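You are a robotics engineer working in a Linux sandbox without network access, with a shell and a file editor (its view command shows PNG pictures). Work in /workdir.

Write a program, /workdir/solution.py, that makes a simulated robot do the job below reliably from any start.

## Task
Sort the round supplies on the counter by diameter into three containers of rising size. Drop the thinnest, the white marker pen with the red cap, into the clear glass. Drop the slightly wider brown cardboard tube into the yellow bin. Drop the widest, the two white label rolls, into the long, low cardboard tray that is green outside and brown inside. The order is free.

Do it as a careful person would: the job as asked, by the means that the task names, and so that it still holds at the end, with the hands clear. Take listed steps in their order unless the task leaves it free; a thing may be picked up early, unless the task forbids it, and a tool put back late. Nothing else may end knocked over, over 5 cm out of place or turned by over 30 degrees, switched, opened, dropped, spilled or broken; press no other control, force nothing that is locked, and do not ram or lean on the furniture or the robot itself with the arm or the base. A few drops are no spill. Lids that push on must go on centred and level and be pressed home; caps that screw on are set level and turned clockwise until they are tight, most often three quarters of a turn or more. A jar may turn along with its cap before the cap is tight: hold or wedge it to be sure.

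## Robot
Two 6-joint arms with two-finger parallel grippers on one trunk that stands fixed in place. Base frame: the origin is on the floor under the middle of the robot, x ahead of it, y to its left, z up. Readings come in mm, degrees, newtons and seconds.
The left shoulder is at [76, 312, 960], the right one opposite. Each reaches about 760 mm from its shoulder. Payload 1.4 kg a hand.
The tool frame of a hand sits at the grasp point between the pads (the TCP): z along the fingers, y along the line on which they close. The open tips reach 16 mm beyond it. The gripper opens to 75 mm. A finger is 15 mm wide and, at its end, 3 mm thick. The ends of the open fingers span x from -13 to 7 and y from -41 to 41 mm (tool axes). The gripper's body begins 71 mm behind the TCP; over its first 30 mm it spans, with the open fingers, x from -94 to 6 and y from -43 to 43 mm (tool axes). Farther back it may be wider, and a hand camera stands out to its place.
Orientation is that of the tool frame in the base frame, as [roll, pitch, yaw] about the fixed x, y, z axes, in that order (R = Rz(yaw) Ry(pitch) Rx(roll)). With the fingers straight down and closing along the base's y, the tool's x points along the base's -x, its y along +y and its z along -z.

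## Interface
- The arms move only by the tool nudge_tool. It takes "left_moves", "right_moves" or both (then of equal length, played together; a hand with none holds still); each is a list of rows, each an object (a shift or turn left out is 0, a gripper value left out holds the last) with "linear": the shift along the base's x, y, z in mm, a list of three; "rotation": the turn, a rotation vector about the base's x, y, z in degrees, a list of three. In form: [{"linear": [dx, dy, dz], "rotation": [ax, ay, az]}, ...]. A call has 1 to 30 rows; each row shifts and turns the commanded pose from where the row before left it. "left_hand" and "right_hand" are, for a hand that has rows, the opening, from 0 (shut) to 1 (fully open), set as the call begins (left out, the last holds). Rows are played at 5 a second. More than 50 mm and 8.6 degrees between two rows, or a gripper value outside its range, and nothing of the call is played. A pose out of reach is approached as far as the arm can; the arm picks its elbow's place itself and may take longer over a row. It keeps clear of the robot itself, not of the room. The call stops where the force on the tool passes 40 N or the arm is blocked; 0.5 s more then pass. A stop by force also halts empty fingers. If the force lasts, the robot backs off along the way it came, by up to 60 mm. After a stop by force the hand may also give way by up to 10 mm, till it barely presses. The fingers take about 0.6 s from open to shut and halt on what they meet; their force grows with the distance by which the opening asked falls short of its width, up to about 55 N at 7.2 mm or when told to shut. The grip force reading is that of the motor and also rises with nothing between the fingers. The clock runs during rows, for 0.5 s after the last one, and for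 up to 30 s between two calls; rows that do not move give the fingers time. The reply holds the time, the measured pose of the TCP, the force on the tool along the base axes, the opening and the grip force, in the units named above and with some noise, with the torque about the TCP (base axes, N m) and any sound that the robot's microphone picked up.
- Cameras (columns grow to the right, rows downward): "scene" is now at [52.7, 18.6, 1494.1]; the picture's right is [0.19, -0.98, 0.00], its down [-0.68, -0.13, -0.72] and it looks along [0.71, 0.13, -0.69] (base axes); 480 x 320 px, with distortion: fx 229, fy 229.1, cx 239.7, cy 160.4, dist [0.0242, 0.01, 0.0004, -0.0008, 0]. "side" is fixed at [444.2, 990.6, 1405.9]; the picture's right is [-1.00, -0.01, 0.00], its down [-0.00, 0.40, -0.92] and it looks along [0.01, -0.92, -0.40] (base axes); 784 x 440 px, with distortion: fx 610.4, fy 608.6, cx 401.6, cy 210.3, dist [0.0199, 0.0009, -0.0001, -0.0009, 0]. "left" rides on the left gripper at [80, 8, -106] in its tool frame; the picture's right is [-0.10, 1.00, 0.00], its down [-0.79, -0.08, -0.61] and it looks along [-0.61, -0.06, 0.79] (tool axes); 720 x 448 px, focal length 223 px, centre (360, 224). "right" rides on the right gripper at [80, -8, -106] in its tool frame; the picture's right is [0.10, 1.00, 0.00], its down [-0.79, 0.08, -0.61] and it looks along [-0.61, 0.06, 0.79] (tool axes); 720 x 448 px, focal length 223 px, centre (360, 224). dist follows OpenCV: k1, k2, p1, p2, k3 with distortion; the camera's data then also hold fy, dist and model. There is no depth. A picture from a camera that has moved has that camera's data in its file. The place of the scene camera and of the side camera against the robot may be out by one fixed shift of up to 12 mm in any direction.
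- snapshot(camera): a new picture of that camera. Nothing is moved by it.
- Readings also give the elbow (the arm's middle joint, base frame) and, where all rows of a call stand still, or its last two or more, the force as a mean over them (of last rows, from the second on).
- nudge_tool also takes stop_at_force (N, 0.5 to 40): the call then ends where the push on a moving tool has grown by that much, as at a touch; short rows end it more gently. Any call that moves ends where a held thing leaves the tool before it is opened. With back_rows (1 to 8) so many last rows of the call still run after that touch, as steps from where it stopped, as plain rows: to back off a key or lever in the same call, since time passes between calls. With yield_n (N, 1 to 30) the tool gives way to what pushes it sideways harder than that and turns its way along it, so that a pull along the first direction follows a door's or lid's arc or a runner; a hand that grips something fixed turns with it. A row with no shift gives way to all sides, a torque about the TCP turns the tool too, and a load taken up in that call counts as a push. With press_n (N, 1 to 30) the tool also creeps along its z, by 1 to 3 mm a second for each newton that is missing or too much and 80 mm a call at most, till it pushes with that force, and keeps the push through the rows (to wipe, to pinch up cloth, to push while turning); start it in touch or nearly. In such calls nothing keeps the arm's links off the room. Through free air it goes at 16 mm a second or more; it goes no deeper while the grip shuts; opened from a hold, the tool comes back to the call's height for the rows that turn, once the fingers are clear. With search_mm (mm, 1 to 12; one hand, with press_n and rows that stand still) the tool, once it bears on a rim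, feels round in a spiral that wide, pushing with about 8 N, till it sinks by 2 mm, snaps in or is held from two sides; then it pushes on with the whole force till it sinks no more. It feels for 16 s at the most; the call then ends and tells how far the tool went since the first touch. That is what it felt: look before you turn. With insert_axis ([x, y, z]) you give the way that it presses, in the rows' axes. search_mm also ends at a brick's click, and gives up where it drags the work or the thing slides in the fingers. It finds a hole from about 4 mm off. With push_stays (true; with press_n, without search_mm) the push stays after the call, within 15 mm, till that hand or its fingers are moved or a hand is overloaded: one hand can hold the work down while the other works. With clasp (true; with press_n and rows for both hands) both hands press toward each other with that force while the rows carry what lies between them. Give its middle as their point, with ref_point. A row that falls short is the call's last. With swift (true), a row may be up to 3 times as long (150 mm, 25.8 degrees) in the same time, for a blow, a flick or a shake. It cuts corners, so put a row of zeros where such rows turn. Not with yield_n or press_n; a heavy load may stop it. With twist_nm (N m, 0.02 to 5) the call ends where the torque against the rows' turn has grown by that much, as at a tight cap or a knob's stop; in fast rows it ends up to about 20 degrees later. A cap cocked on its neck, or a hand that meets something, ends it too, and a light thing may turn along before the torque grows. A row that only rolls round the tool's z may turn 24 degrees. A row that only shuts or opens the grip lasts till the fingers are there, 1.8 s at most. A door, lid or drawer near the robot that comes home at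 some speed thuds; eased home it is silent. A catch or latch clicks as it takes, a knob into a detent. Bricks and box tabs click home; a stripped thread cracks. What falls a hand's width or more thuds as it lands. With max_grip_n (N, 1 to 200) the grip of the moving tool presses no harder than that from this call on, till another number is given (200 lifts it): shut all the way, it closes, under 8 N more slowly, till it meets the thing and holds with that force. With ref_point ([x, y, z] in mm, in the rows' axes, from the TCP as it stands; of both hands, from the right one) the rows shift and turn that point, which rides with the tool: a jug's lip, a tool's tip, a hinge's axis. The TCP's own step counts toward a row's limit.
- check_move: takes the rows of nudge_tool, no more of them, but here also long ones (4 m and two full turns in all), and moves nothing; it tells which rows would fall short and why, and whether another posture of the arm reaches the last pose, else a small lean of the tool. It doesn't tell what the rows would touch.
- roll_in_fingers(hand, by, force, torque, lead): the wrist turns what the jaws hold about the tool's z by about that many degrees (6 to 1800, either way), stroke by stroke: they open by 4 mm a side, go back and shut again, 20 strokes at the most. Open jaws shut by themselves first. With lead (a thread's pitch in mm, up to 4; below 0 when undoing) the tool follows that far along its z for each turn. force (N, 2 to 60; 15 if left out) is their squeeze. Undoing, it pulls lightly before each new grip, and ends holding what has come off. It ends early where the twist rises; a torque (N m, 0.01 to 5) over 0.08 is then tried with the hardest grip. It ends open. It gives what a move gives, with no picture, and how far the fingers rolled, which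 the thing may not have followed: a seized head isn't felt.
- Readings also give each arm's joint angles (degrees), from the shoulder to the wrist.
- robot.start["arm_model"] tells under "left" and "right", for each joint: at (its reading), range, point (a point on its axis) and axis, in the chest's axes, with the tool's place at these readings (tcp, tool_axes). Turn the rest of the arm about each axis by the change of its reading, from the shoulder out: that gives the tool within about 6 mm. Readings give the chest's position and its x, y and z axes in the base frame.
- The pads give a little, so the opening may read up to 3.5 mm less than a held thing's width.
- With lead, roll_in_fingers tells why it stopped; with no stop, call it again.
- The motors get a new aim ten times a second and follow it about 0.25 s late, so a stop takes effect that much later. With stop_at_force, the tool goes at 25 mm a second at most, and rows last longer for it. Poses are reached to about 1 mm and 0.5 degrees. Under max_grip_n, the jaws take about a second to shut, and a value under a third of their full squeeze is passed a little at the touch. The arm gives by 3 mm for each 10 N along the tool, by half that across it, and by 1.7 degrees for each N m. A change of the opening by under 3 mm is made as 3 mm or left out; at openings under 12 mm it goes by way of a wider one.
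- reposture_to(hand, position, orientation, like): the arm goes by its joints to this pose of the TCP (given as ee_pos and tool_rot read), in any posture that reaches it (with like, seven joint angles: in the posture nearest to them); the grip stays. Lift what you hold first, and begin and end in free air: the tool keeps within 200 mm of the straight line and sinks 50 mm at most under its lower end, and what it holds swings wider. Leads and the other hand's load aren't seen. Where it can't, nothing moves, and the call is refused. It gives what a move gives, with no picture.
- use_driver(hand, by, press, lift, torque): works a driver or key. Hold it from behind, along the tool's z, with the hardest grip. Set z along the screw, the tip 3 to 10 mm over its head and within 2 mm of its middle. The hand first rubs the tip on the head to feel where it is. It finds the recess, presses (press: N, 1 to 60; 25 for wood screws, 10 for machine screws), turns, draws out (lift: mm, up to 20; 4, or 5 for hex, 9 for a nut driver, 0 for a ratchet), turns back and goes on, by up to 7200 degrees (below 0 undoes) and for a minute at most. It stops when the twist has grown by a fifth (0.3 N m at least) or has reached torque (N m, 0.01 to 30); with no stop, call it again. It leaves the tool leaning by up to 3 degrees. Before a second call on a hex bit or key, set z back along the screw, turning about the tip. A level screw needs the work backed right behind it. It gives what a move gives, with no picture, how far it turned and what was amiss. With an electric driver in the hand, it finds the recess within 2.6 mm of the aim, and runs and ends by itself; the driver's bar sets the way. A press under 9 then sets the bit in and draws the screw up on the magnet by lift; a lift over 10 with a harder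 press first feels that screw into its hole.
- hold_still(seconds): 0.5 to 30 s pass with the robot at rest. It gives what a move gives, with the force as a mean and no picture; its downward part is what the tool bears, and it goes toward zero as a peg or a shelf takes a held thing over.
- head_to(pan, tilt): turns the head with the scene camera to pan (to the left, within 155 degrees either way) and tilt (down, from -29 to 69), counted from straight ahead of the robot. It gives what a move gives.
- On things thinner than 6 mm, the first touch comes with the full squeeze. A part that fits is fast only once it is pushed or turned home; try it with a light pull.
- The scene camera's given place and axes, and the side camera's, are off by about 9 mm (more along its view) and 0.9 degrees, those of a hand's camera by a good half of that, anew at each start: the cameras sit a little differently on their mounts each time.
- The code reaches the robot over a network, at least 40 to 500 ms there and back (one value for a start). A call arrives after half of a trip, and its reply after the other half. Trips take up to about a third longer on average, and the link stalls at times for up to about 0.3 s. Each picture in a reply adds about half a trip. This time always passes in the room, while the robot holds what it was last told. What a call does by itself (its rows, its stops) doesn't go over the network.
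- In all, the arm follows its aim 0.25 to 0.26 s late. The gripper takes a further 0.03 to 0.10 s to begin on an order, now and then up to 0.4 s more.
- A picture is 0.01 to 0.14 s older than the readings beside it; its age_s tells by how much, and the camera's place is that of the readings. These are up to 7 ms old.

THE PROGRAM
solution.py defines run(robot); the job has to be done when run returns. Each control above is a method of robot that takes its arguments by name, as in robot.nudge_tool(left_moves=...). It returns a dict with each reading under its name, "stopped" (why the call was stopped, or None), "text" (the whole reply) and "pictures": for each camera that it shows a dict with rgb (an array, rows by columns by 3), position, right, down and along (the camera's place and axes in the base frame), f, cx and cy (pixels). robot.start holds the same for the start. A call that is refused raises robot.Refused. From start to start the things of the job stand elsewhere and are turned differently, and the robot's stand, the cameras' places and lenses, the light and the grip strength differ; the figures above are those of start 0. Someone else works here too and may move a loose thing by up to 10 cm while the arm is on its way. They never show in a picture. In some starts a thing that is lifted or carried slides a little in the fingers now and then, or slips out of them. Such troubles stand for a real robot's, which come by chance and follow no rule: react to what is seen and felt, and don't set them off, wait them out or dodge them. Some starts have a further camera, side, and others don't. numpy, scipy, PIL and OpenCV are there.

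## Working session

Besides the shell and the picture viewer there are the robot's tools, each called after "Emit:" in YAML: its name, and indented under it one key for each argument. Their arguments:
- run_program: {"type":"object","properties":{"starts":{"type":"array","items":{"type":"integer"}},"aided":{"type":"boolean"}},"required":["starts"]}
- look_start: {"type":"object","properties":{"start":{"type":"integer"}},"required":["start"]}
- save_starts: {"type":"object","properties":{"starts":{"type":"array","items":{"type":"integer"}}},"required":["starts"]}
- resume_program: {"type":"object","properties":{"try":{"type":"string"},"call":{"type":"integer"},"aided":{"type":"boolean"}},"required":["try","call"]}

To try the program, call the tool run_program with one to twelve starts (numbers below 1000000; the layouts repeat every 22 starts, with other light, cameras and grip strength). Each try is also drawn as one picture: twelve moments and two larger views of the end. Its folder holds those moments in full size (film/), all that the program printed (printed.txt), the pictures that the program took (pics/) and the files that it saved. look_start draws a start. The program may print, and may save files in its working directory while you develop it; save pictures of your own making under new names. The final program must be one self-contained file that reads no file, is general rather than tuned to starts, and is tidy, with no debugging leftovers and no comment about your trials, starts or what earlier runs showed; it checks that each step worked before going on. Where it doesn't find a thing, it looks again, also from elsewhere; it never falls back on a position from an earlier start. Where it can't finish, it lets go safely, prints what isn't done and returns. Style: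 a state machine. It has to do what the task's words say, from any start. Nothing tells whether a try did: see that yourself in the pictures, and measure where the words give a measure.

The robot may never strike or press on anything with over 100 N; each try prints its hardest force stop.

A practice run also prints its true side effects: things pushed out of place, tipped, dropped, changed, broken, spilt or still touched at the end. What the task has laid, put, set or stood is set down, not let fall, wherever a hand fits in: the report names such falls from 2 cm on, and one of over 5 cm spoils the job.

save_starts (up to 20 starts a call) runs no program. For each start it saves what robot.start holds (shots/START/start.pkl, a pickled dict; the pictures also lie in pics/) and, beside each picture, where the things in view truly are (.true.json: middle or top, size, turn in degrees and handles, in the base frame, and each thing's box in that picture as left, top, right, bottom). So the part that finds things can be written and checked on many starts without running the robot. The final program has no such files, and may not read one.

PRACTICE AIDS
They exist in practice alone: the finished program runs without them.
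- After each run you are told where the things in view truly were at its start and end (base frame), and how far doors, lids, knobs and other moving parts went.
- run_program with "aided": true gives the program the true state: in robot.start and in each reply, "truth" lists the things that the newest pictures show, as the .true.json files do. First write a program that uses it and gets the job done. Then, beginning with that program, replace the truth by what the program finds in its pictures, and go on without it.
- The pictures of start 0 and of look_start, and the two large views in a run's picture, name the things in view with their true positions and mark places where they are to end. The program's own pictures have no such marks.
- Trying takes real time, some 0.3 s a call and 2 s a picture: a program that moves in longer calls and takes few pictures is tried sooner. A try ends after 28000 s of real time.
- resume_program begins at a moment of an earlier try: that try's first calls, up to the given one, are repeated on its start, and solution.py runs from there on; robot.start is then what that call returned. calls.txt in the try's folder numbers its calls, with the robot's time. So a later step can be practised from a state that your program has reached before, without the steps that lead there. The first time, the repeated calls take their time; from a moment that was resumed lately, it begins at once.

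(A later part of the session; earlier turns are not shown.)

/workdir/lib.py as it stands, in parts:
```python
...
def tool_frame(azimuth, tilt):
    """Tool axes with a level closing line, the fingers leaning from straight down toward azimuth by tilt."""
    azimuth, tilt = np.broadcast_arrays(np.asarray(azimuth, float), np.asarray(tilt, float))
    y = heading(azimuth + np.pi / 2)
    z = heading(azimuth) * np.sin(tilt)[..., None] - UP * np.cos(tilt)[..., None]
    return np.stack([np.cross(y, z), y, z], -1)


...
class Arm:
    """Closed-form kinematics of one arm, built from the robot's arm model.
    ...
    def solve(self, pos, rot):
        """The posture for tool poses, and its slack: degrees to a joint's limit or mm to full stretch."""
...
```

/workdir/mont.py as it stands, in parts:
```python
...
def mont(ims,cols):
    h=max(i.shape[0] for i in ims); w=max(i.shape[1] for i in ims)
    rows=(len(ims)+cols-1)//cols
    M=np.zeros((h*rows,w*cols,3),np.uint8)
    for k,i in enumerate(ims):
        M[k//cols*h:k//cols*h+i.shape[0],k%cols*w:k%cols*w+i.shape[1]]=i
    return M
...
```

```bash
cd /workdir && cat src/x_aided.py src/x_truth.py dev.py mont.py
```

```text
import json
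NAMES={'marker pen':'marker','spent label core':'tube','label roll':'roll','water glass':'glass','returns bin':'bin','lip balm tray':'tray'}
def things_from(truth):
    out=[]
    for t in truth:
        k=NAMES.get(t['name'])
        if not k or 'centre' not in t: continue
        c=np.array(t['centre']); yaw=np.radians(t['yaw'])
        if k in CONTAINERS:
            c=c*[1,1,0]+[0,0,860]; ax=heading(yaw+np.pi/2)
        elif k=='marker': ax=heading(yaw) if t['tilt']<20 or t['foot_top_z'][1]<890 else UP.copy()
        else: ax=UP.copy() if t['tilt']<45 else heading(yaw)
        if not any(o.kind==k and np.linalg.norm(o.centre-c)<3 for o in out): out.append(Thing(k,c,ax))
    return out
def run(robot):
    B=Body(robot); rad=np.radians; LOG=[]
    def look(cams,tag,hand=None):
        T=[]
        for c in cams:
            r=robot.snapshot(camera=c); T+=r['truth']
            LOG.append(dict(cam=c,tag=tag,hand=hand,truth=[t for t in r['truth'] if t['name'] in NAMES],pos=r['pictures'][c]['position'].tolist(),
                poses={h:[x.tolist() for x in B.pose(h)] for h in HANDS},gaps={h:B.gap(h) for h in HANDS}))
        json.dump(LOG,open('log.json','w'))
        return things_from(T)
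    def show(tag,hand,kind=None):
        r=B.readings; p,R=B.pose(hand)
        t=[t for t in LOG[-1]['truth'] if NAMES[t['name']]==kind and 'centre' in t]
        t=min(t,key=lambda t:np.linalg.norm(t['centre']-p)) if t else None
        print(f"{r['time']:.1f} {tag} {hand} p={p} gap={B.gap(hand)} gf={r[hand+'_grip_force']} F={r[hand+'_wrist_force']}",
              (t['centre'],t['yaw'],t['tilt'],t['foot_top_z'],(R.T@(t['centre']-p)).round(1).tolist()) if t else '')
    B.follow({h:(np.array([B.pose(h)[0],B.pose(h)[0]*[1,1,0]+[0,0,985]]),np.array([B.pose(h)[1],tool_frame(0,rad(10))])) for h in HANDS},0.6)
    OUT={'left':(np.array([400,260,1045.]),tool_frame(0,rad(20))),'right':(np.array([400,-200,1045.]),tool_frame(0,rad(20)))}
    PARK={'left':(np.array([360,430,1060.]),tool_frame(rad(10),rad(25))),'right':(np.array([360,-430,1060.]),tool_frame(rad(-10),rad(25)))}
    W=[]
    def travel(targets,load=None):
        paths={h:Planner(B.arms[h],[w for w in W if w is not skip]).path(B.pose(h),t,B.gap(h),load) for h,t in targets.items()}
        return B.follow(paths)
    skip=None
    robot.head_to(pan=0,tilt=48)
    for it in range(8):
        skip=None
        travel(OUT)
        W=look(['left','right','scene'],'survey')
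        C={w.kind:w for w in W if w.kind in CONTAINERS}
        todo=[w for k in SUPPLIES for w in W if w.kind==k and C[SUPPLIES[k].home].inset(w.centre)<0]
        if not todo: break
        th=todo[0]; k=th.kind; size=SUPPLIES[k]; cont=C[size.home]; skip=th
        res=[]
        for h in HANDS:
            P=Planner(B.arms[h],[w for w in W if w is not th]); j=P.job(th,cont,P)
            if j: res.append((j[0],h,j,P))
        if not res: print('no plan',th); break
        _,h,(c,g,tilt,shift,pl),P=min(res,key=lambda r:r[0])
        o=[x for x in HANDS if x!=h][0]
        print('JOB',k,h,np.degrees(tilt),shift,th.centre)
        B.grip(h,size.gap)
        travel({h:(g.pos+g.way_out,g.rot),o:PARK[o]})
        def same(V): 
            v=[w for w in V if w.kind==k and np.linalg.norm(w.centre-th.centre)<3]
            return bool(v)
        V=look([h],'hover',h); show('hover',h,k)
        if not same(V):
            print('MOVED at hover'); continue
        B.straight(h,g.pos+g.way_out*0.4,g.rot)
        V=look([h],'near',h); show('near',h,k)
        if not same(V):
            print('MOVED at near'); B.straight(h,g.pos+g.way_out,g.rot); continue
        B.straight(h,g.pos,g.rot,stop_at_force=6)
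        V=look([h],'at',h); show('at',h,k); print('   err',(B.pose(h)[0]-g.pos).round(1),np.degrees(angle_between(B.pose(h)[1],g.rot)).round(1))
        B.grip(h,0,max_grip_n=size.squeeze)
        V=look([h],'gripped',h); show('gripped',h,k)
        load=as_held(th,g.pos,g.rot)
        ok=B.straight(h,g.pos+g.way_out,g.rot)
        V=look([h],'lifted',h); show('lifted',h,k)
        if ok and B.gap(h)>size.radius:
            ok=travel({h:(pl.pos+pl.way_out,pl.rot)},load)
            V=look([h,'scene',o],'over',h); show('over',h,k)
            c2=[w for w in V if w.kind==cont.kind]
            if c2 and np.linalg.norm(c2[0].centre-cont.centre)>3:
                print('CONTAINER MOVED',cont.centre,c2[0].centre)
                P.obstacles=[w for w in P.obstacles if w is not cont]+[c2[0]]
                pl=P.place(load,c2[0]); B.straight(h,pl.pos+pl.way_out,pl.rot)
        if ok and B.gap(h)>size.radius:
            ok=B.straight(h,pl.pos,pl.rot,stop_at_force=5)
            V=look([h],'down',h); show('down',h,k)
            B.grip(h,size.gap); print('   sound',[l for l in B.readings['text'].split('\n') if 'sound' in l or 'heard' in l])
            V=look([h],'released',h); show('released',h,k)
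            B.straight(h,pl.pos+pl.way_out,pl.rot)
            V=look([h],'out',h); show('out',h,k)
        else:
            print('LOST',[l for l in B.readings['text'].split('\n') if not l.startswith(('left_','right_','chest','head'))])
            B.grip(h,size.gap)
        B.grip(h,75)
    travel(PARK); look(['scene'],'end')
import json
NAMES={'marker pen':'marker','spent label core':'tube','label roll':'roll','water glass':'glass','returns bin':'bin','lip balm tray':'tray'}
def things_from(truth):
    out=[]
    for t in truth:
        k=NAMES.get(t['name'])
        if not k or 'centre' not in t: continue
        c=np.array(t['centre']); yaw=np.radians(t['yaw'])
        if k in CONTAINERS:
            c=c*[1,1,0]+[0,0,860]; ax=heading(yaw+np.pi/2)
        elif k=='marker': ax=heading(yaw) if t['tilt']<20 or t['foot_top_z'][1]<890 else UP.copy()
        else: ax=UP.copy() if t['tilt']<45 else heading(yaw)
        if not any(o.kind==k and np.linalg.norm(o.centre-c)<3 for o in out): out.append(Thing(k,c,ax))
    return out
import json,cv2,numpy as np
def loadpic(path):
    p=json.load(open(path+'.json'))
    for k in('position','right','down','along'): p[k]=np.array(p[k])
    p['rgb']=cv2.imread(path+'.png')[...,::-1].copy()
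    return p
def proj(p,P):
    d=np.asarray(P,float)-p['position']; z=d@p['along']; x=d@p['right']/z; y=d@p['down']/z
    if 'dist' in p:
        k1,k2,p1,p2,k3=p['dist']; r2=x*x+y*y; g=1+r2*(k1+r2*(k2+r2*k3))
        x,y=x*g+2*p1*x*y+p2*(r2+2*x*x),y*g+p1*(r2+2*y*y)+2*p2*x*y
    return np.stack([p['f']*x+p['cx'],p.get('fy',p['f'])*y+p['cy']],-1),z
import glob,pickle,os
NAMES={'marker pen':'marker','spent label core':'tube','label roll':'roll','water glass':'glass','returns bin':'bin','lip balm tray':'tray'}
def things_from(truth,L):
    out=[]
    for t in truth:
        k=NAMES.get(t['name'])
        if not k or 'centre' not in t: continue
        c=np.array(t['centre']); yaw=np.radians(t['yaw'])
        if k in L.CONTAINERS:
            c=c*[1,1,0]+[0,0,860]; ax=L.heading(yaw+np.pi/2)
        elif k=='marker': ax=L.heading(yaw)
        else: ax=L.UP.copy()
        if not any(o.kind==k and np.linalg.norm(o.centre-c)<3 for o in out): out.append(L.Thing(k,c,ax))
    return out
def start_truth(n,L):
    T=[]
    for f in glob.glob(f'shots/{n}/pics/*.true.json'): T+=json.load(open(f))['things']
    return things_from(T,L)
LAYOUTS=[n for n in range(22) if n not in(3,13,21)]
import sys,cv2,numpy as np,os
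def mont(ims,cols):
    h=max(i.shape[0] for i in ims); w=max(i.shape[1] for i in ims)
    rows=(len(ims)+cols-1)//cols
    M=np.zeros((h*rows,w*cols,3),np.uint8)
    for k,i in enumerate(ims):
        M[k//cols*h:k//cols*h+i.shape[0],k%cols*w:k%cols*w+i.shape[1]]=i
    return M
if __name__=='__main__':
    ns=[n for n in range(22) if os.path.exists(f'shots/{n}/start.pkl')]
    ims=[]
    for n in ns:
        i=cv2.imread(f'shots/{n}/pics/000_scene.png'); cv2.putText(i,str(n),(5,20),0,0.7,(0,0,255),2); ims.append(i)
    cv2.imwrite('v/m1.png',mont(ims[:9],3)); cv2.imwrite('v/m2.png',mont(ims[9:],3))
```

```bash
cd /workdir && cat src/x2.py t_probe.py t_ba.py; ls runs runs/008_start4 runs/008_start4/pics | head -80
```

```text
def run(robot):
    B=Body(robot); rad=np.radians; LOG=[]
    np.set_printoptions(suppress=True,precision=1)
    B.follow({h:(np.array([B.pose(h)[0],B.pose(h)[0]*[1,1,0]+[0,0,985]]),np.array([B.pose(h)[1],tool_frame(0,rad(10))])) for h in HANDS},0.6)
    W=things_from(robot.start['truth'])
    for h,k,name in(('right','roll','label roll'),('left','tube','spent label core')):
        sg=B.arms[h].side; home=B.pose(h)
        th=min([w for w in W if w.kind==k],key=lambda w:w.centre[1])
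        P=Planner(B.arms[h],[w for w in W if w is not th])
        g=P.grasp(th,rad(35),0)
        B.follow({h:P.path(B.pose(h),(g.pos+g.way_out,g.rot),75)})
        B.straight(h,g.pos,g.rot,0.3)
        def show(tag):
            r=robot.snapshot(camera=h); p,R=B.pose(h)
            t=min([t for t in r['truth'] if t['name']==name],key=lambda t:np.linalg.norm(t['centre']-p))
            LOG.append(dict(tag=tag,hand=h,p=p.tolist(),R=R.tolist(),t=t,q=B.readings[h+'_joint angles'],gap=B.gap(h),cam={k:v.tolist() for k,v in r['pictures'][h].items() if k in('position','right','down','along')}))
        show('at'); B.grip(h,0,max_grip_n=25 if k=='roll' else 12); show('grip')
        B.straight(h,g.pos+g.way_out,g.rot); show('lift')
        for r,yaw,z,az,t,roll in ((400,0,1000,0,15,0),(400,0,1000,0,15,60),(400,0,1000,0,15,-60),(300,0,1020,0,15,0),(450,0,1020,0,45,0),(600,0,1020,0,50,0),(450,0,1150,0,60,0),(450,-25,1050,0,45,0),(450,25,1050,0,45,0),(450,0,1050,60,55,0),(450,0,1050,-60,55,0),(550,0,1100,0,90,0),(650,0,1100,0,90,0),(400,0,1000,0,15,0)):
            goal=(B.arms[h].base+heading(rad(yaw))*r+UP*z,tool_frame(rad(az+yaw),rad(t))@turn([0,0,rad(roll)]))
            B.follow({h:P.path(B.pose(h),goal,60)}); show(f'{r},{yaw},{z},{az},{t},{roll}')
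        B.follow({h:P.path(B.pose(h),(g.pos+g.way_out,g.rot),60)}); show('back')
        B.straight(h,g.pos,g.rot,0.3); B.grip(h,75); B.straight(h,g.pos+g.way_out,g.rot)
        B.follow({h:P.path(B.pose(h),home,60)})
    json.dump(dict(log=LOG,start={k:v for k,v in robot.start.items() if k not in('pictures','truth')}),open('log.json','w'))
import json,sys,numpy as np
from lib import *
np.set_printoptions(suppress=True,precision=1,linewidth=200)
D=json.load(open(sys.argv[1]+'/log.json')); S=D['start']
for h in('right','left'):
    L=[l for l in D['log'] if l['hand']==h]
    arm=Arm(h,S['arm_model'][h],np.array(S['chest position']))
    m=S['arm_model'][h]
    def fk(q):
        p=np.array(m['tcp'],float); R=np.array(m['tool_axes']).T
        for i in range(6,-1,-1):
            if i==2: continue
            T=turn(np.array(m['axis'][i])*np.radians(q[i]-m['at'][i])); c=np.array(m['point'][i]); p=c+T@(p-c); R=T@R
        return p+S['chest position'],R
    for l in L:
        p=np.array(l['p']);R=np.array(l['R']);d=np.array(l['t']['centre'])-p
        pf,Rf=fk(l['q'])
        print(h[0],l['tag'].ljust(22),'base',d,'tool',R.T@d,'tilt',l['t']['tilt'],'yaw',l['t']['yaw'],'gap',l['gap'],'fk-p',pf-p,np.degrees(angle_between(R,Rf)).round(1),'cam',R.T@(l['cam']['position']-p))
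    L=L[2:]
    A=np.vstack([np.hstack([np.array(l['R']),np.eye(3)]) for l in L]); b=np.concatenate([np.array(l['t']['centre'])-l['p'] for l in L])
    x=np.linalg.lstsq(A,b,rcond=None)[0]; print('tool',x[:3],'shift',x[3:],'rms',(A@x-b).std()); print((A@x-b).reshape(-1,3).T)
import sys
from dev import *
from scipy.optimize import least_squares
from scipy.spatial.transform import Rotation
from scipy.sparse import lil_matrix
np.set_printoptions(suppress=True,precision=1,linewidth=200)
run,hand=sys.argv[1:3]
fs=sorted(glob.glob(f'{run}/pics/*_{hand}.png'))
P=[loadpic(f[:-4]) for f in fs]
sift=cv2.SIFT_create(3000,contrastThreshold=0.02)
K=[]
for p in P:
    g=cv2.cvtColor(p['rgb'],cv2.COLOR_RGB2GRAY); g=cv2.resize(g,None,fx=2,fy=2,interpolation=cv2.INTER_CUBIC)
    m=np.full(g.shape,255,np.uint8); m[380:,370:1130]=0; m[260:,600:860]=0
    k,d=sift.detectAndCompute(g,m); K.append(((np.array([x.pt for x in k])-0.75)/2,d))
def rays(p,uv):
    d=p['along']+np.outer((uv[:,0]-p['cx'])/p['f'],p['right'])+np.outer((uv[:,1]-p['cy'])/p['f'],p['down']); return d/np.linalg.norm(d,axis=1)[:,None]
bf=cv2.BFMatcher(); pairs=[]
for i in range(len(P)):
    for j in range(i+1,len(P)):
        m=[a for a,b in bf.knnMatch(K[i][1],K[j][1],k=2) if a.distance<0.7*b.distance]
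        if len(m)<15: continue
        a=np.array([x.queryIdx for x in m]); b=np.array([x.trainIdx for x in m])
        E,inl=cv2.findEssentialMat(K[i][0][a],K[j][0][b],np.array([[223.2,0,360],[0,223.2,224],[0,0,1]]),cv2.RANSAC,0.999,1.0)
        if inl is None or inl.sum()<12: continue
        pairs+= [((i,x),(j,y)) for x,y in zip(a[inl[:,0]>0],b[inl[:,0]>0])]
par={}
def find(x):
    while par.setdefault(x,x)!=x: x=par[x]
    return x
for a,b in pairs: par[find(a)]=find(b)
T={}
for x in list(par): T.setdefault(find(x),[]).append(x)
obs=[];X=[]
for t in T.values():
    if len(t)<3 or len({i for i,_ in t})<len(t): continue
    O=np.array([P[i]['position'] for i,_ in t]); D=np.array([rays(P[i],K[i][0][[k]])[0] for i,k in t])
    M=np.eye(3)-D[:,:,None]*D[:,None,:]; 
    if np.ptp(O,axis=0).max()<80: continue
    x=np.linalg.solve(M.sum(0),(M@O[:,:,None]).sum(0))[:,0]
    e=max(np.linalg.norm(proj(P[i],x)[0]-K[i][0][k]) for i,k in t)
    if e>15 or min(proj(P[i],x)[1] for i,_ in t)<100 or np.linalg.norm(x-O[0])>2500: continue
    obs+=[(i,len(X),*K[i][0][k]) for i,k in t]; X.append(x)
obs=np.array(obs); ci=obs[:,0].astype(int); pi=obs[:,1].astype(int); n=len(P)
C0=np.array([p['position'] for p in P]); R0=np.array([[p['right'],p['down'],p['along']] for p in P]).transpose(0,2,1)
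def res(v):
    c=v[:6*n].reshape(n,6); Xs=v[6*n:].reshape(-1,3)
    R=Rotation.from_rotvec(c[:,3:]/300).as_matrix()@R0
    d=np.einsum('nji,nj->ni',R[ci],Xs[pi]-C0[ci]-c[ci,:3])
    return np.concatenate([(223.2*d[:,:2]/d[:,2:]+[359.5,223.5]-obs[:,2:]).ravel(),c.ravel()*0.02])
A=lil_matrix((2*len(obs)+6*n,6*n+3*len(X)),dtype=int); r=np.arange(len(obs))
for k in range(2):
    for q in range(6): A[2*r+k,6*ci+q]=1
    for q in range(3): A[2*r+k,6*n+3*pi+q]=1
for q in range(6*n): A[2*len(obs)+q,q]=1
s=least_squares(res,np.concatenate([np.zeros(6*n),np.ravel(X)]),jac_sparsity=A,loss='soft_l1',f_scale=0.5,x_scale='jac',max_nfev=150)
c=s.x[:6*n].reshape(n,6); print(len(X),'pts; med err',np.median(abs(s.fun)).round(2))
for i in range(n): print(os.path.basename(fs[i]),C0[i],'n',(ci==i).sum(),'dpos',c[i,:3],'drot',np.degrees(c[i,3:]/300))
runs:
003_start0
004_start0
005_start0
006_start0
007_start0
007_start4
008_start4

runs/008_start4:
calls.txt
film
film.png
log.json
pics
printed.txt
solution.py

runs/008_start4/pics:
000_left.json
000_left.png
000_right.json
000_right.png
000_scene.json
000_scene.png
000_side.json
000_side.png
005_right.json
005_right.png
007_right.json
007_right.png
009_right.json
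009_right.png
012_right.json
012_right.png
014_right.json
014_right.png
017_right.json
017_right.png
019_right.json
019_right.png
022_right.json
022_right.png
024_right.json
024_right.png
027_right.json
027_right.png
029_right.json
029_right.png
032_right.json
032_right.png
034_right.json
034_right.png
037_right.json
037_right.png
039_right.json
039_right.png
042_right.json
042_right.png
044_right.json
044_right.png
047_right.json
047_right.png
056_left.json
056_left.png
059_left.json
059_left.png
061_left.json
061_left.png
064_left.json
064_left.png
066_left.json
066_left.png
069_left.json
069_left.png
071_left.json
071_left.png
074_left.json
074_left.png
076_left.json
```

View /workdir/start0/pics/000_scene.png

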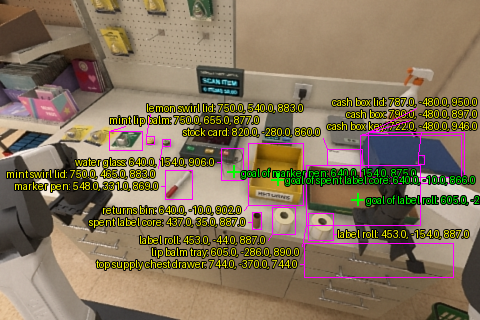

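```bash
cd /workdir && ls runs/004_start0/pics | grep png | tr '\n' ' '; python3 -c "
import json
L=json.load(open('runs/004_start0/log.json'))
for i,l in enumerate(L): print(i,l['cam'],l['tag'],l['hand'])
"
```

```text
000_left.png 000_right.png 000_scene.png 000_side.png 005_left.png 006_right.png 007_scene.png 011_left.png 013_left.png 015_left.png 018_left.png 021_left.png 023_left.png 024_scene.png 025_right.png 027_left.png 029_left.png 032_left.png 035_left.png 036_right.png 038_scene.png 042_right.png 044_right.png 046_right.png 049_right.png 051_right.png 054_right.png 055_scene.png 056_left.png 058_right.png 060_right.png 063_right.png 066_left.png 067_right.png 068_scene.png 072_right.png 074_right.png 077_right.png 079_right.png 082_right.png 084_right.png 085_scene.png 086_left.png 088_right.png 090_right.png 093_right.png 096_left.png 097_right.png 099_scene.png 103_left.png 105_left.png 107_left.png 110_left.png 112_left.png 117_left.png 118_right.png 119_scene.png 122_left.png 125_left.png 127_left.png 129_left.png 131_left.png 136_left.png 137_right.png 138_scene.png 141_left.png 144_left.png 146_left.png 148_left.png 150_left.png 155_left.png 156_right.png 157_scene.png 160_left.png 163_left.png 165_left.png 167_left.png 169_left.png 174_left.png 175_right.png 176_scene.png 179_left.png 181_left.png 184_left.png 186_left.png 188_left.png 193_scene.png 0 left survey None
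1 right survey None
2 scene survey None
3 left hover left
4 left near left
5 left at left
6 left gripped left
7 left lifted left
8 left over left
9 scene over left
10 right over left
11 left down left
12 left released left
13 left out left
14 left survey None
15 right survey None
16 scene survey None
17 right hover right
18 right near right
19 right at right
20 right gripped right
21 right lifted right
22 right over right
23 scene over right
24 left over right
25 right down right
26 right released right
27 right out right
28 left survey None
29 right survey None
30 scene survey None
31 right hover right
32 right near right
33 right at right
34 right gripped right
35 right lifted right
36 right over right
37 scene over right
38 left over right
39 right down right
40 right released right
41 right out right
42 left survey None
43 right survey None
44 scene survey None
45 left hover left
46 left near left
47 left at left
48 left gripped left
49 left lifted left
50 left survey None
51 right survey None
52 scene survey None
53 left hover left
54 left near left
55 left at left
56 left gripped left
57 left lifted left
58 left survey None
59 right survey None
60 scene survey None
61 left hover left
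62 left near left
63 left at left
64 left gripped left
65 left lifted left
66 left survey None
67 right survey None
68 scene survey None
69 left hover left
70 left near left
71 left at left
72 left gripped left
73 left lifted left
74 left survey None
75 right survey None
76 scene survey None
77 left hover left
78 left near left
79 left at left
80 left gripped left
81 left lifted left
82 scene end None
```

```bash
cd /workdir && python3 -c "
from mont import *
r='runs/004_start0/pics/'
cv2.imwrite('v/a.png',mont([cv2.imread(r+n+'.png') for n in ['005_left','006_right','011_left','013_left','042_right','044_right']],2))
cv2.imwrite('v/b.png',mont([cv2.imread(r+n+'.png') for n in ['046_right','054_right','023_left','103_left','105_left','107_left']],2))
"; python3 t_probe.py runs/008_start4 | cut -c1-150
```

```text
r at                     base [ -0.5  -0.4 -12.8] tool [ 7.9 -0.3 10.1] tilt 0 yaw -48.0 gap 75.0 fk-p [-0.  -0.4 -0.4] 0.1 cam [  79.5   -8.1 -104.3]
r grip                   base [ -1.7   3.6 -11.5] tool [7.3 3.9 8.9] tilt 0 yaw -48.0 gap 57.1 fk-p [ 0.2 -0.3  0.4] 0.2 cam [  79.4   -7.9 -104.4]
r lift                   base [ -3.1   4.  -12.8] tool [8.7 4.6 9.6] tilt 3 yaw -48.0 gap 57.1 fk-p [ 0.2 -0.2  0.4] 0.2 cam [  79.4   -7.7 -104.6]
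r 400,0,1000,0,15,0      base [ -7.1   0.7 -20.6] tool [12.   0.7 18.2] tilt 21 yaw -63.0 gap 57.1 fk-p [ 0.1 -0.1 -0. ] 0.1 cam [  79.3   -8.2 -104.6
r 400,0,1000,0,15,60     base [ -0.9  10.3 -14.7] tool [11.1  1.5 14. ] tilt 35 yaw -120.0 gap 57.1 fk-p [-0.5 -0.1  0. ] 0.1 cam [  79.8   -8.  -104.
r 400,0,1000,0,15,-60    base [ -2.  -13.2 -17. ] tool [14.4 -1.6 16. ] tilt 33 yaw -8.0 gap 57.1 fk-p [-0.1 -0.6 -0.1] 0.1 cam [  79.7   -8.  -104.4]
r 300,0,1020,0,15,0      base [ -6.6   0.3 -22.6] tool [12.   0.5 20.2] tilt 16 yaw -63.0 gap 57.1 fk-p [-0.2  0.1 -0.4] 0.2 cam [  79.3   -7.6 -104.4
r 450,0,1020,0,45,0      base [  1.8   0.6 -10.6] tool [5.9 0.6 9. ] tilt 13 yaw -63.0 gap 57.1 fk-p [-0.2 -0.1  0.4] 0.2 cam [  79.4   -7.4 -104.4]
r 600,0,1020,0,50,0      base [ 15.2   7.9 -13.1] tool [-0.2  8.  20. ] tilt 18 yaw -63.0 gap 57.1 fk-p [-0.1 -0.1 -0.5] 0.1 cam [  79.5   -7.9 -104.5
r 450,0,1150,0,60,0      base [ 4.6  0.5 -1.2] tool [-1.4  0.5  4.5] tilt 28 yaw -65.0 gap 57.1 fk-p [-0.3  0.   0.2] 0.1 cam [  79.4   -7.9 -104.6]
r 450,-25,1050,0,45,0    base [  0.5 -12.1  -8.9] tool [  2.1 -10.7  10.3] tilt 14 yaw -89.0 gap 57.1 fk-p [-0.1 -0.1 -0.2] 0.1 cam [  79.5   -7.4 -10
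r 450,25,1050,0,45,0     base [ -1.   10.1 -11.6] tool [ 5.4  9.5 10.8] tilt 12 yaw -38.0 gap 57.1 fk-p [-0.3  0.5  0.1] 0.2 cam [  79.4   -7.8 -104.4
r 450,0,1050,60,55,0     base [  0.3   2.7 -19.9] tool [14.6  0.9 13.8] tilt 19 yaw -4.0 gap 56.8 fk-p [-0.   0.1 -0.2] 0.1 cam [  79.6   -7.9 -104.2]
r 450,0,1050,-60,55,0    base [  3.5  -4.5 -22.5] tool [14.6  1.3 18. ] tilt 18 yaw -123.0 gap 56.8 fk-p [-0.3  0.1  0.3] 0.1 cam [  79.6   -7.7 -104.
r 550,0,1100,0,90,0      base [ 5.5  1.  11.5] tool [-11.8   1.1   4.8] tilt 55 yaw -73.0 gap 56.8 fk-p [-0.4 -0.6 -0.4] 0.2 cam [  79.3   -7.7 -104.7
r 650,0,1100,0,90,0      base [ 7.1  1.  11. ] tool [-11.3   1.    6.7] tilt 56 yaw -73.0 gap 56.8 fk-p [0.  0.4 0.4] 0.1 cam [  79.2   -8.  -104.3]
r 400,0,1000,0,15,0      base [ -7.5   0.4 -26.5] tool [13.5  0.4 24. ] tilt 18 yaw -64.0 gap 56.8 fk-p [ 0.1  0.3 -0.2] 0.2 cam [  79.3   -8.  -104.4
r back                   base [ -1.6   3.6 -18.4] tool [10.7  3.9 15. ] tilt 2 yaw -50.0 gap 56.8 fk-p [-0.2  0.2  0.5] 0.1 cam [  79.2   -7.8 -104.6]
tool [ 4.4  2.4 21.8] shift [-8.5 -1.4  5.5] rms 5.499768249205806
[[  2.   -0.2  -2.6  -5.5  -0.7   1.3 -10.2   3.2   2.9   2.   -3.4  -2.7   7.6   6.1  -0.1   0.6]
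 [ -1.3   0.2  -6.8   9.3   0.6   0.4  -7.    0.5   7.6  -4.4  10.1  -8.8  -0.1  -0.1   0.5  -0.8]
 [ -2.5   3.8  -1.1   0.2   5.8  -2.9   0.8  -8.5  -4.4  -1.9   8.9  11.3 -11.7 -10.8   9.7   3.2]]
l at                     base [ -1.9   0.5 -20.2] tool [13.3 -0.4 15.4] tilt 0 yaw 35.0 gap 75.0 fk-p [-0.2 -0.1 -0.2] 0.0 cam [  81.2    7.3 -106.4]
l grip                   base [  0.1   1.4 -16.5] tool [10.   1.3 13.1] tilt 0 yaw 33.0 gap 24.6 fk-p [-0.3  0.1  0.1] 0.0 cam [  81.1    7.6 -106.6]
l lift                   base [ -0.4   2.1 -17.3] tool [10.7  1.7 13.6] tilt 1 yaw 33.0 gap 24.6 fk-p [0.1 0.3 0.1] 0.0 cam [  81.1    7.5 -106.8]
l 400,0,1000,0,15,0      base [ -5.4  -1.2 -13.4] tool [ 8.7 -1.2 11.5] tilt 19 yaw 57.0 gap 24.1 fk-p [ 0.  -0.3  0.2] 0.0 cam [  81.     7.4 -106.7]
l 400,0,1000,0,15,60     base [ -2.6   7.4 -14. ] tool [ 9.4 -1.3 12.9] tilt 28 yaw 1.0 gap 24.1 fk-p [-0.1 -0.  -0.3] 0.0 cam [  81.2    7.7 -106.4]
l 400,0,1000,0,15,-60    base [ -2.   -7.7 -12.1] tool [ 9.2  0.4 11.2] tilt 30 yaw 115.0 gap 24.1 fk-p [ 0.3 -0.3 -0.1] 0.0 cam [  80.9    7.1 -106.4
l 300,0,1020,0,15,0      base [ -5.9   0.3 -13.8] tool [ 9.2  0.4 11.8] tilt 20 yaw 58.0 gap 24.1 fk-p [-0.1 -0.3 -0.4] 0.0 cam [  80.9    7.5 -106.4]
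l 450,0,1020,0,45,0      base [  1.7   1.1 -15.4] tool [ 9.7  1.1 12.1] tilt 11 yaw 56.0 gap 24.1 fk-p [-0.2  0.6 -0.3] 0.0 cam [  81.2    7.5 -106.3]
l 600,0,1020,0,50,0      base [  2.9   2.  -16.6] tool [11.   2.  12.8] tilt 16 yaw 56.0 gap 24.1 fk-p [-0.3  0.2 -0.5] 0.0 cam [  81.     7.3 -106.8]
l 450,0,1150,0,60,0      base [  4.4   0.1 -14.6] tool [10.4  0.  11.2] tilt 25 yaw 58.0 gap 24.1 fk-p [ 0.1 -0.4  0.3] 0.0 cam [  80.8    7.7 -106.5]
l 450,-25,1050,0,45,0    base [  1.3   0.2 -16.5] tool [11.2  0.7 12.2] tilt 11 yaw 31.0 gap 24.1 fk-p [-0.2 -0.2  0.1] 0.0 cam [  80.9    7.5 -106.8]
l 450,25,1050,0,45,0     base [  1.8   0.2 -16.5] tool [10.5 -0.6 12.8] tilt 11 yaw 80.0 gap 24.1 fk-p [-0.1 -0.3 -0.2] 0.0 cam [  81.1    7.6 -106.7]
l 450,0,1050,60,55,0     base [  1.8   6.4 -16.8] tool [10.   1.7 15. ] tilt 19 yaw 116.0 gap 24.1 fk-p [-0.2 -0.1  0.1] 0.0 cam [  80.9    7.4 -106.5
l 450,0,1050,-60,55,0    base [  0.9  -5.  -13.9] tool [ 8.6 -1.7 11.9] tilt 21 yaw -3.0 gap 24.1 fk-p [-0.3 -0.2 -0.2] 0.0 cam [  81.2    7.3 -106.5]
l 550,0,1100,0,90,0      base [ 13.1   2.1 -13. ] tool [12.8  2.  13.3] tilt 54 yaw 66.0 gap 24.1 fk-p [0.1 0.2 0.2] 0.0 cam [  81.2    7.5 -106.6]
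l 650,0,1100,0,90,0      base [ 14.2   2.8 -13. ] tool [13.1  2.7 14.1] tilt 55 yaw 67.0 gap 24.1 fk-p [ 0.  -0.1  0.7] 0.0 cam [  80.8    7.7 -106.4]
l 400,0,1000,0,15,0      base [-10.   -0.9 -16.7] tool [13.9 -0.9 13.6] tilt 24 yaw 57.0 gap 24.1 fk-p [ 0.  -0.3  0.4] 0.0 cam [  81.2    7.2 -106.5]
l back                   base [ -3.    3.9 -20.7] tool [15.3  2.2 14.6] tilt 5 yaw 28.0 gap 24.1 fk-p [-0.4 -0.2 -0.1] 0.0 cam [  81.1    7.6 -106.4]
tool [10.5 -0.3 12.6] shift [-0.1  1.  -0.4] rms 1.473558557652063
[[-1.3 -1.6  0.1  0.1 -1.1 -0.3  0.1  1.1  0.1 -0.4  0.5  0.8 -0.8 -1.6  2.9  1.3]
 [-0.6  2.   2.5 -0.4  0.3 -0.3 -1.2  0.7 -0.2  1.3 -1.9  2.2 -1.3 -2.   1.6 -2.4]
 [ 0.6 -1.9  0.  -1.8 -1.5 -1.3  0.1 -1.2 -0.2 -0.2  0.5 -2.4  1.9  2.2  1.4  4. ]]
```

View /workdir/v/a.png

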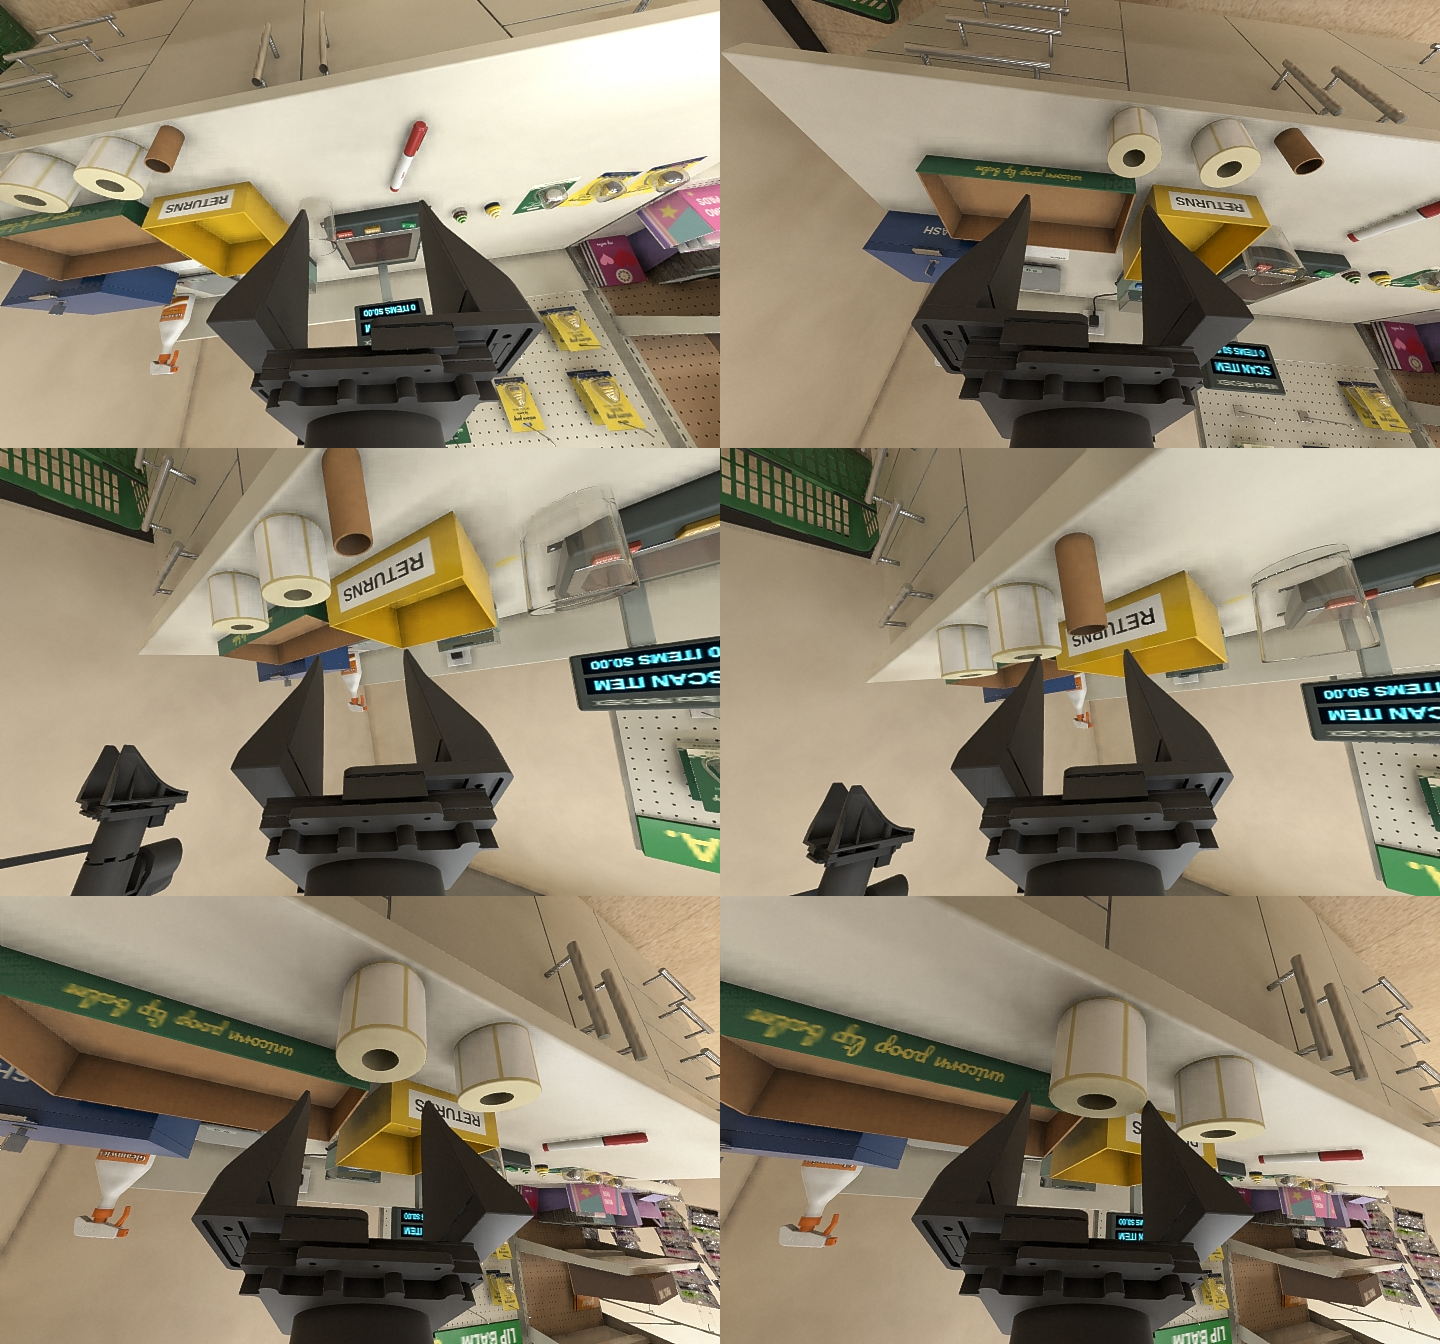

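View /workdir/v/b.png

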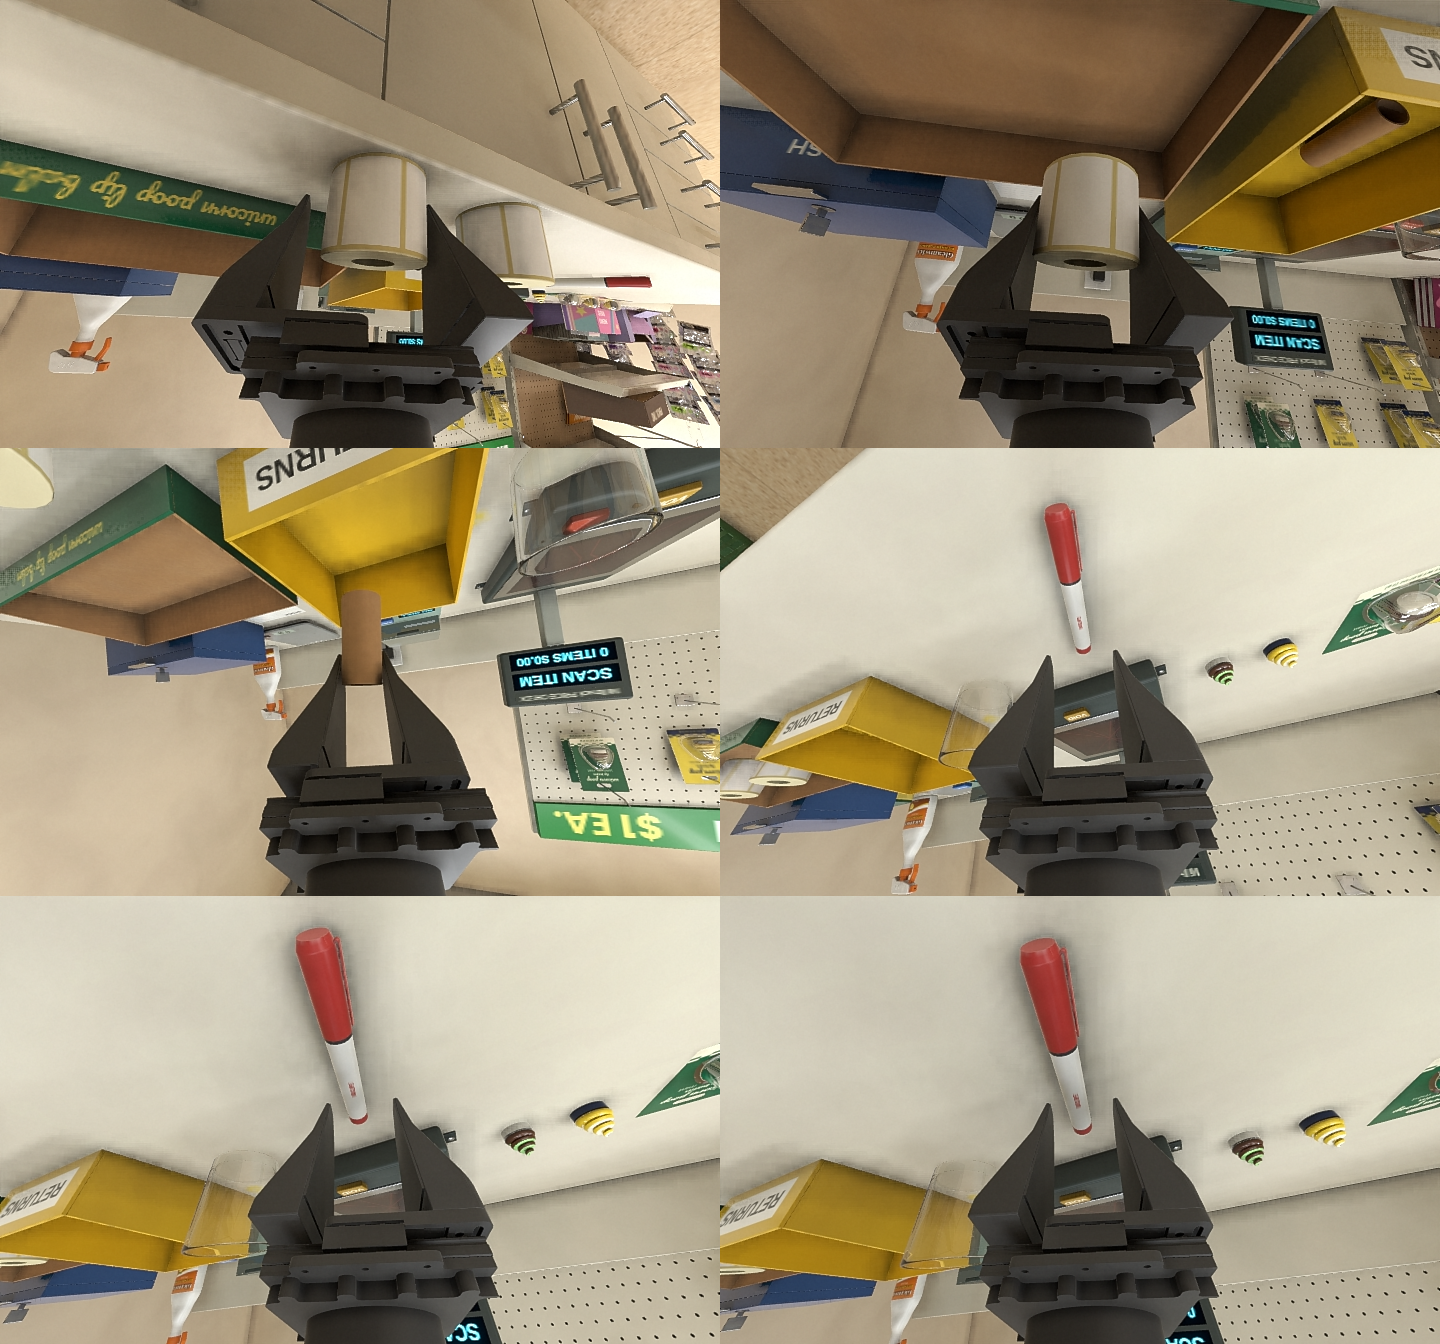

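```bash
cd /workdir && cat > t_reach.py <<'E'
import pickle,numpy as np
from lib import *
S=pickle.load(open('shots/0/start.pkl','rb'))
arm=Arm('left',S['arm_model']['left'],np.array(S['chest position']))
print(arm.base,arm.shoulder,arm.links,arm.wrist)
for t in (15,20,25,30,35,42):
    print('tilt',t)
    for z in (1050,1080,1110,1140,1170,1200):
        print(z,[int(arm.solve(np.array([x,220.,z]),tool_frame(0,np.radians(t)))[1]) for x in (340,380,420,460,500,540,580)])
E
python3 t_reach.py; cat runs/004_start0/pics/005_left.json; python3 -c "
import json
print(json.load(open('/workdir/runs/004_start0/log.json'))[0]['truth'][:3])"
```

```text
[ 60.  299.9   0. ] (19.999999804007842+959.8j) [2.63966765e+02 +0.j         2.52192464e+02 +0.j
 4.83897780e-02-73.97821478j] [-4.40114178e+01  7.46063272e-02 -1.66333281e+02]
tilt 15
1050 [10, 9, 6, 0, -12, -41, -73]
1080 [2, 1, -2, -18, -30, -60, -91]
1110 [-5, -8, -17, -23, -50, -79, -109]
1140 [-15, -23, -25, -45, -71, -99, -129]
1170 [-34, -31, -44, -68, -93, -120, -149]
1200 [-36, -48, -69, -92, -116, -142, -169]
tilt 20
1050 [15, 15, 13, 9, 0, -23, -55]
1080 [8, 7, 5, 0, -13, -42, -73]
1110 [0, 0, -5, -16, -34, -62, -91]
1140 [-8, -11, -22, -30, -55, -83, -111]
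1170 [-21, -27, -30, -53, -78, -104, -132]
1200 [-33, -35, -55, -77, -101, -126, -153]
tilt 25
1050 [20, 21, 20, 18, 13, -4, -35]
1080 [13, 14, 13, 9, 0, -24, -54]
1110 [6, 6, 4, -2, -16, -44, -73]
1140 [-1, -2, -8, -15, -38, -65, -93]
1170 [-12, -17, -21, -37, -61, -87, -114]
1200 [-30, -26, -41, -62, -85, -109, -136]
tilt 30
1050 [26, 27, 27, 26, 22, 14, -16]
1080 [19, 20, 20, 18, 13, -5, -34]
1110 [12, 13, 12, 9, -1, -25, -54]
1140 [4, 4, 2, -5, -21, -47, -74]
1170 [-4, -5, -17, -21, -44, -69, -95]
1200 [-17, -23, -25, -46, -68, -92, -117]
tilt 35
1050 [31, 33, 34, 34, 31, 27, 4]
1080 [24, 26, 27, 26, 23, 14, -14]
1110 [18, 19, 20, 18, 13, -6, -34]
1140 [10, 12, 11, 8, -4, -28, -55]
1170 [2, 3, 0, -10, -26, -50, -76]
1200 [-7, -10, -15, -29, -50, -73, -98]
tilt 42
1050 [39, 42, 44, 44, 43, 41, 33]
1080 [32, 35, 37, 37, 36, 33, 14]
1110 [26, 29, 30, 30, 28, 21, -5]
1140 [19, 21, 22, 22, 18, 0, -26]
1170 [12, 14, 14, 12, 0, -23, -48]
1200 [3, 4, 2, -6, -24, -46, -71]
{"position": [286.6, 268.2, 1118.6], "right": [0.0961, 0.9946, 0.0376], "down": [0.5333, -0.0833, 0.8419], "along": [0.8405, -0.0609, -0.5385], "f": 223.2, "cx": 360.0, "cy": 224.0, "age_s": 0.103}[{'name': 'marker pen', 'centre': [548.0, 331.0, 869.0], 'size': [135.0, 20.0, 18.0], 'yaw': 165.0, 'tilt': 0, 'foot_top_z': [860.0, 878.0]}, {'name': 'water glass', 'centre': [640.0, 154.0, 906.0], 'size': [80.0, 78.0, 92.0], 'yaw': -169.0, 'tilt': 0, 'foot_top_z': [860.0, 952.0]}, {'name': 'spent label core', 'centre': [437.0, 35.0, 887.0], 'size': [25.0, 26.0, 54.0], 'yaw': 108.0, 'tilt': 0, 'foot_top_z': [860.0, 914.0]}]
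```

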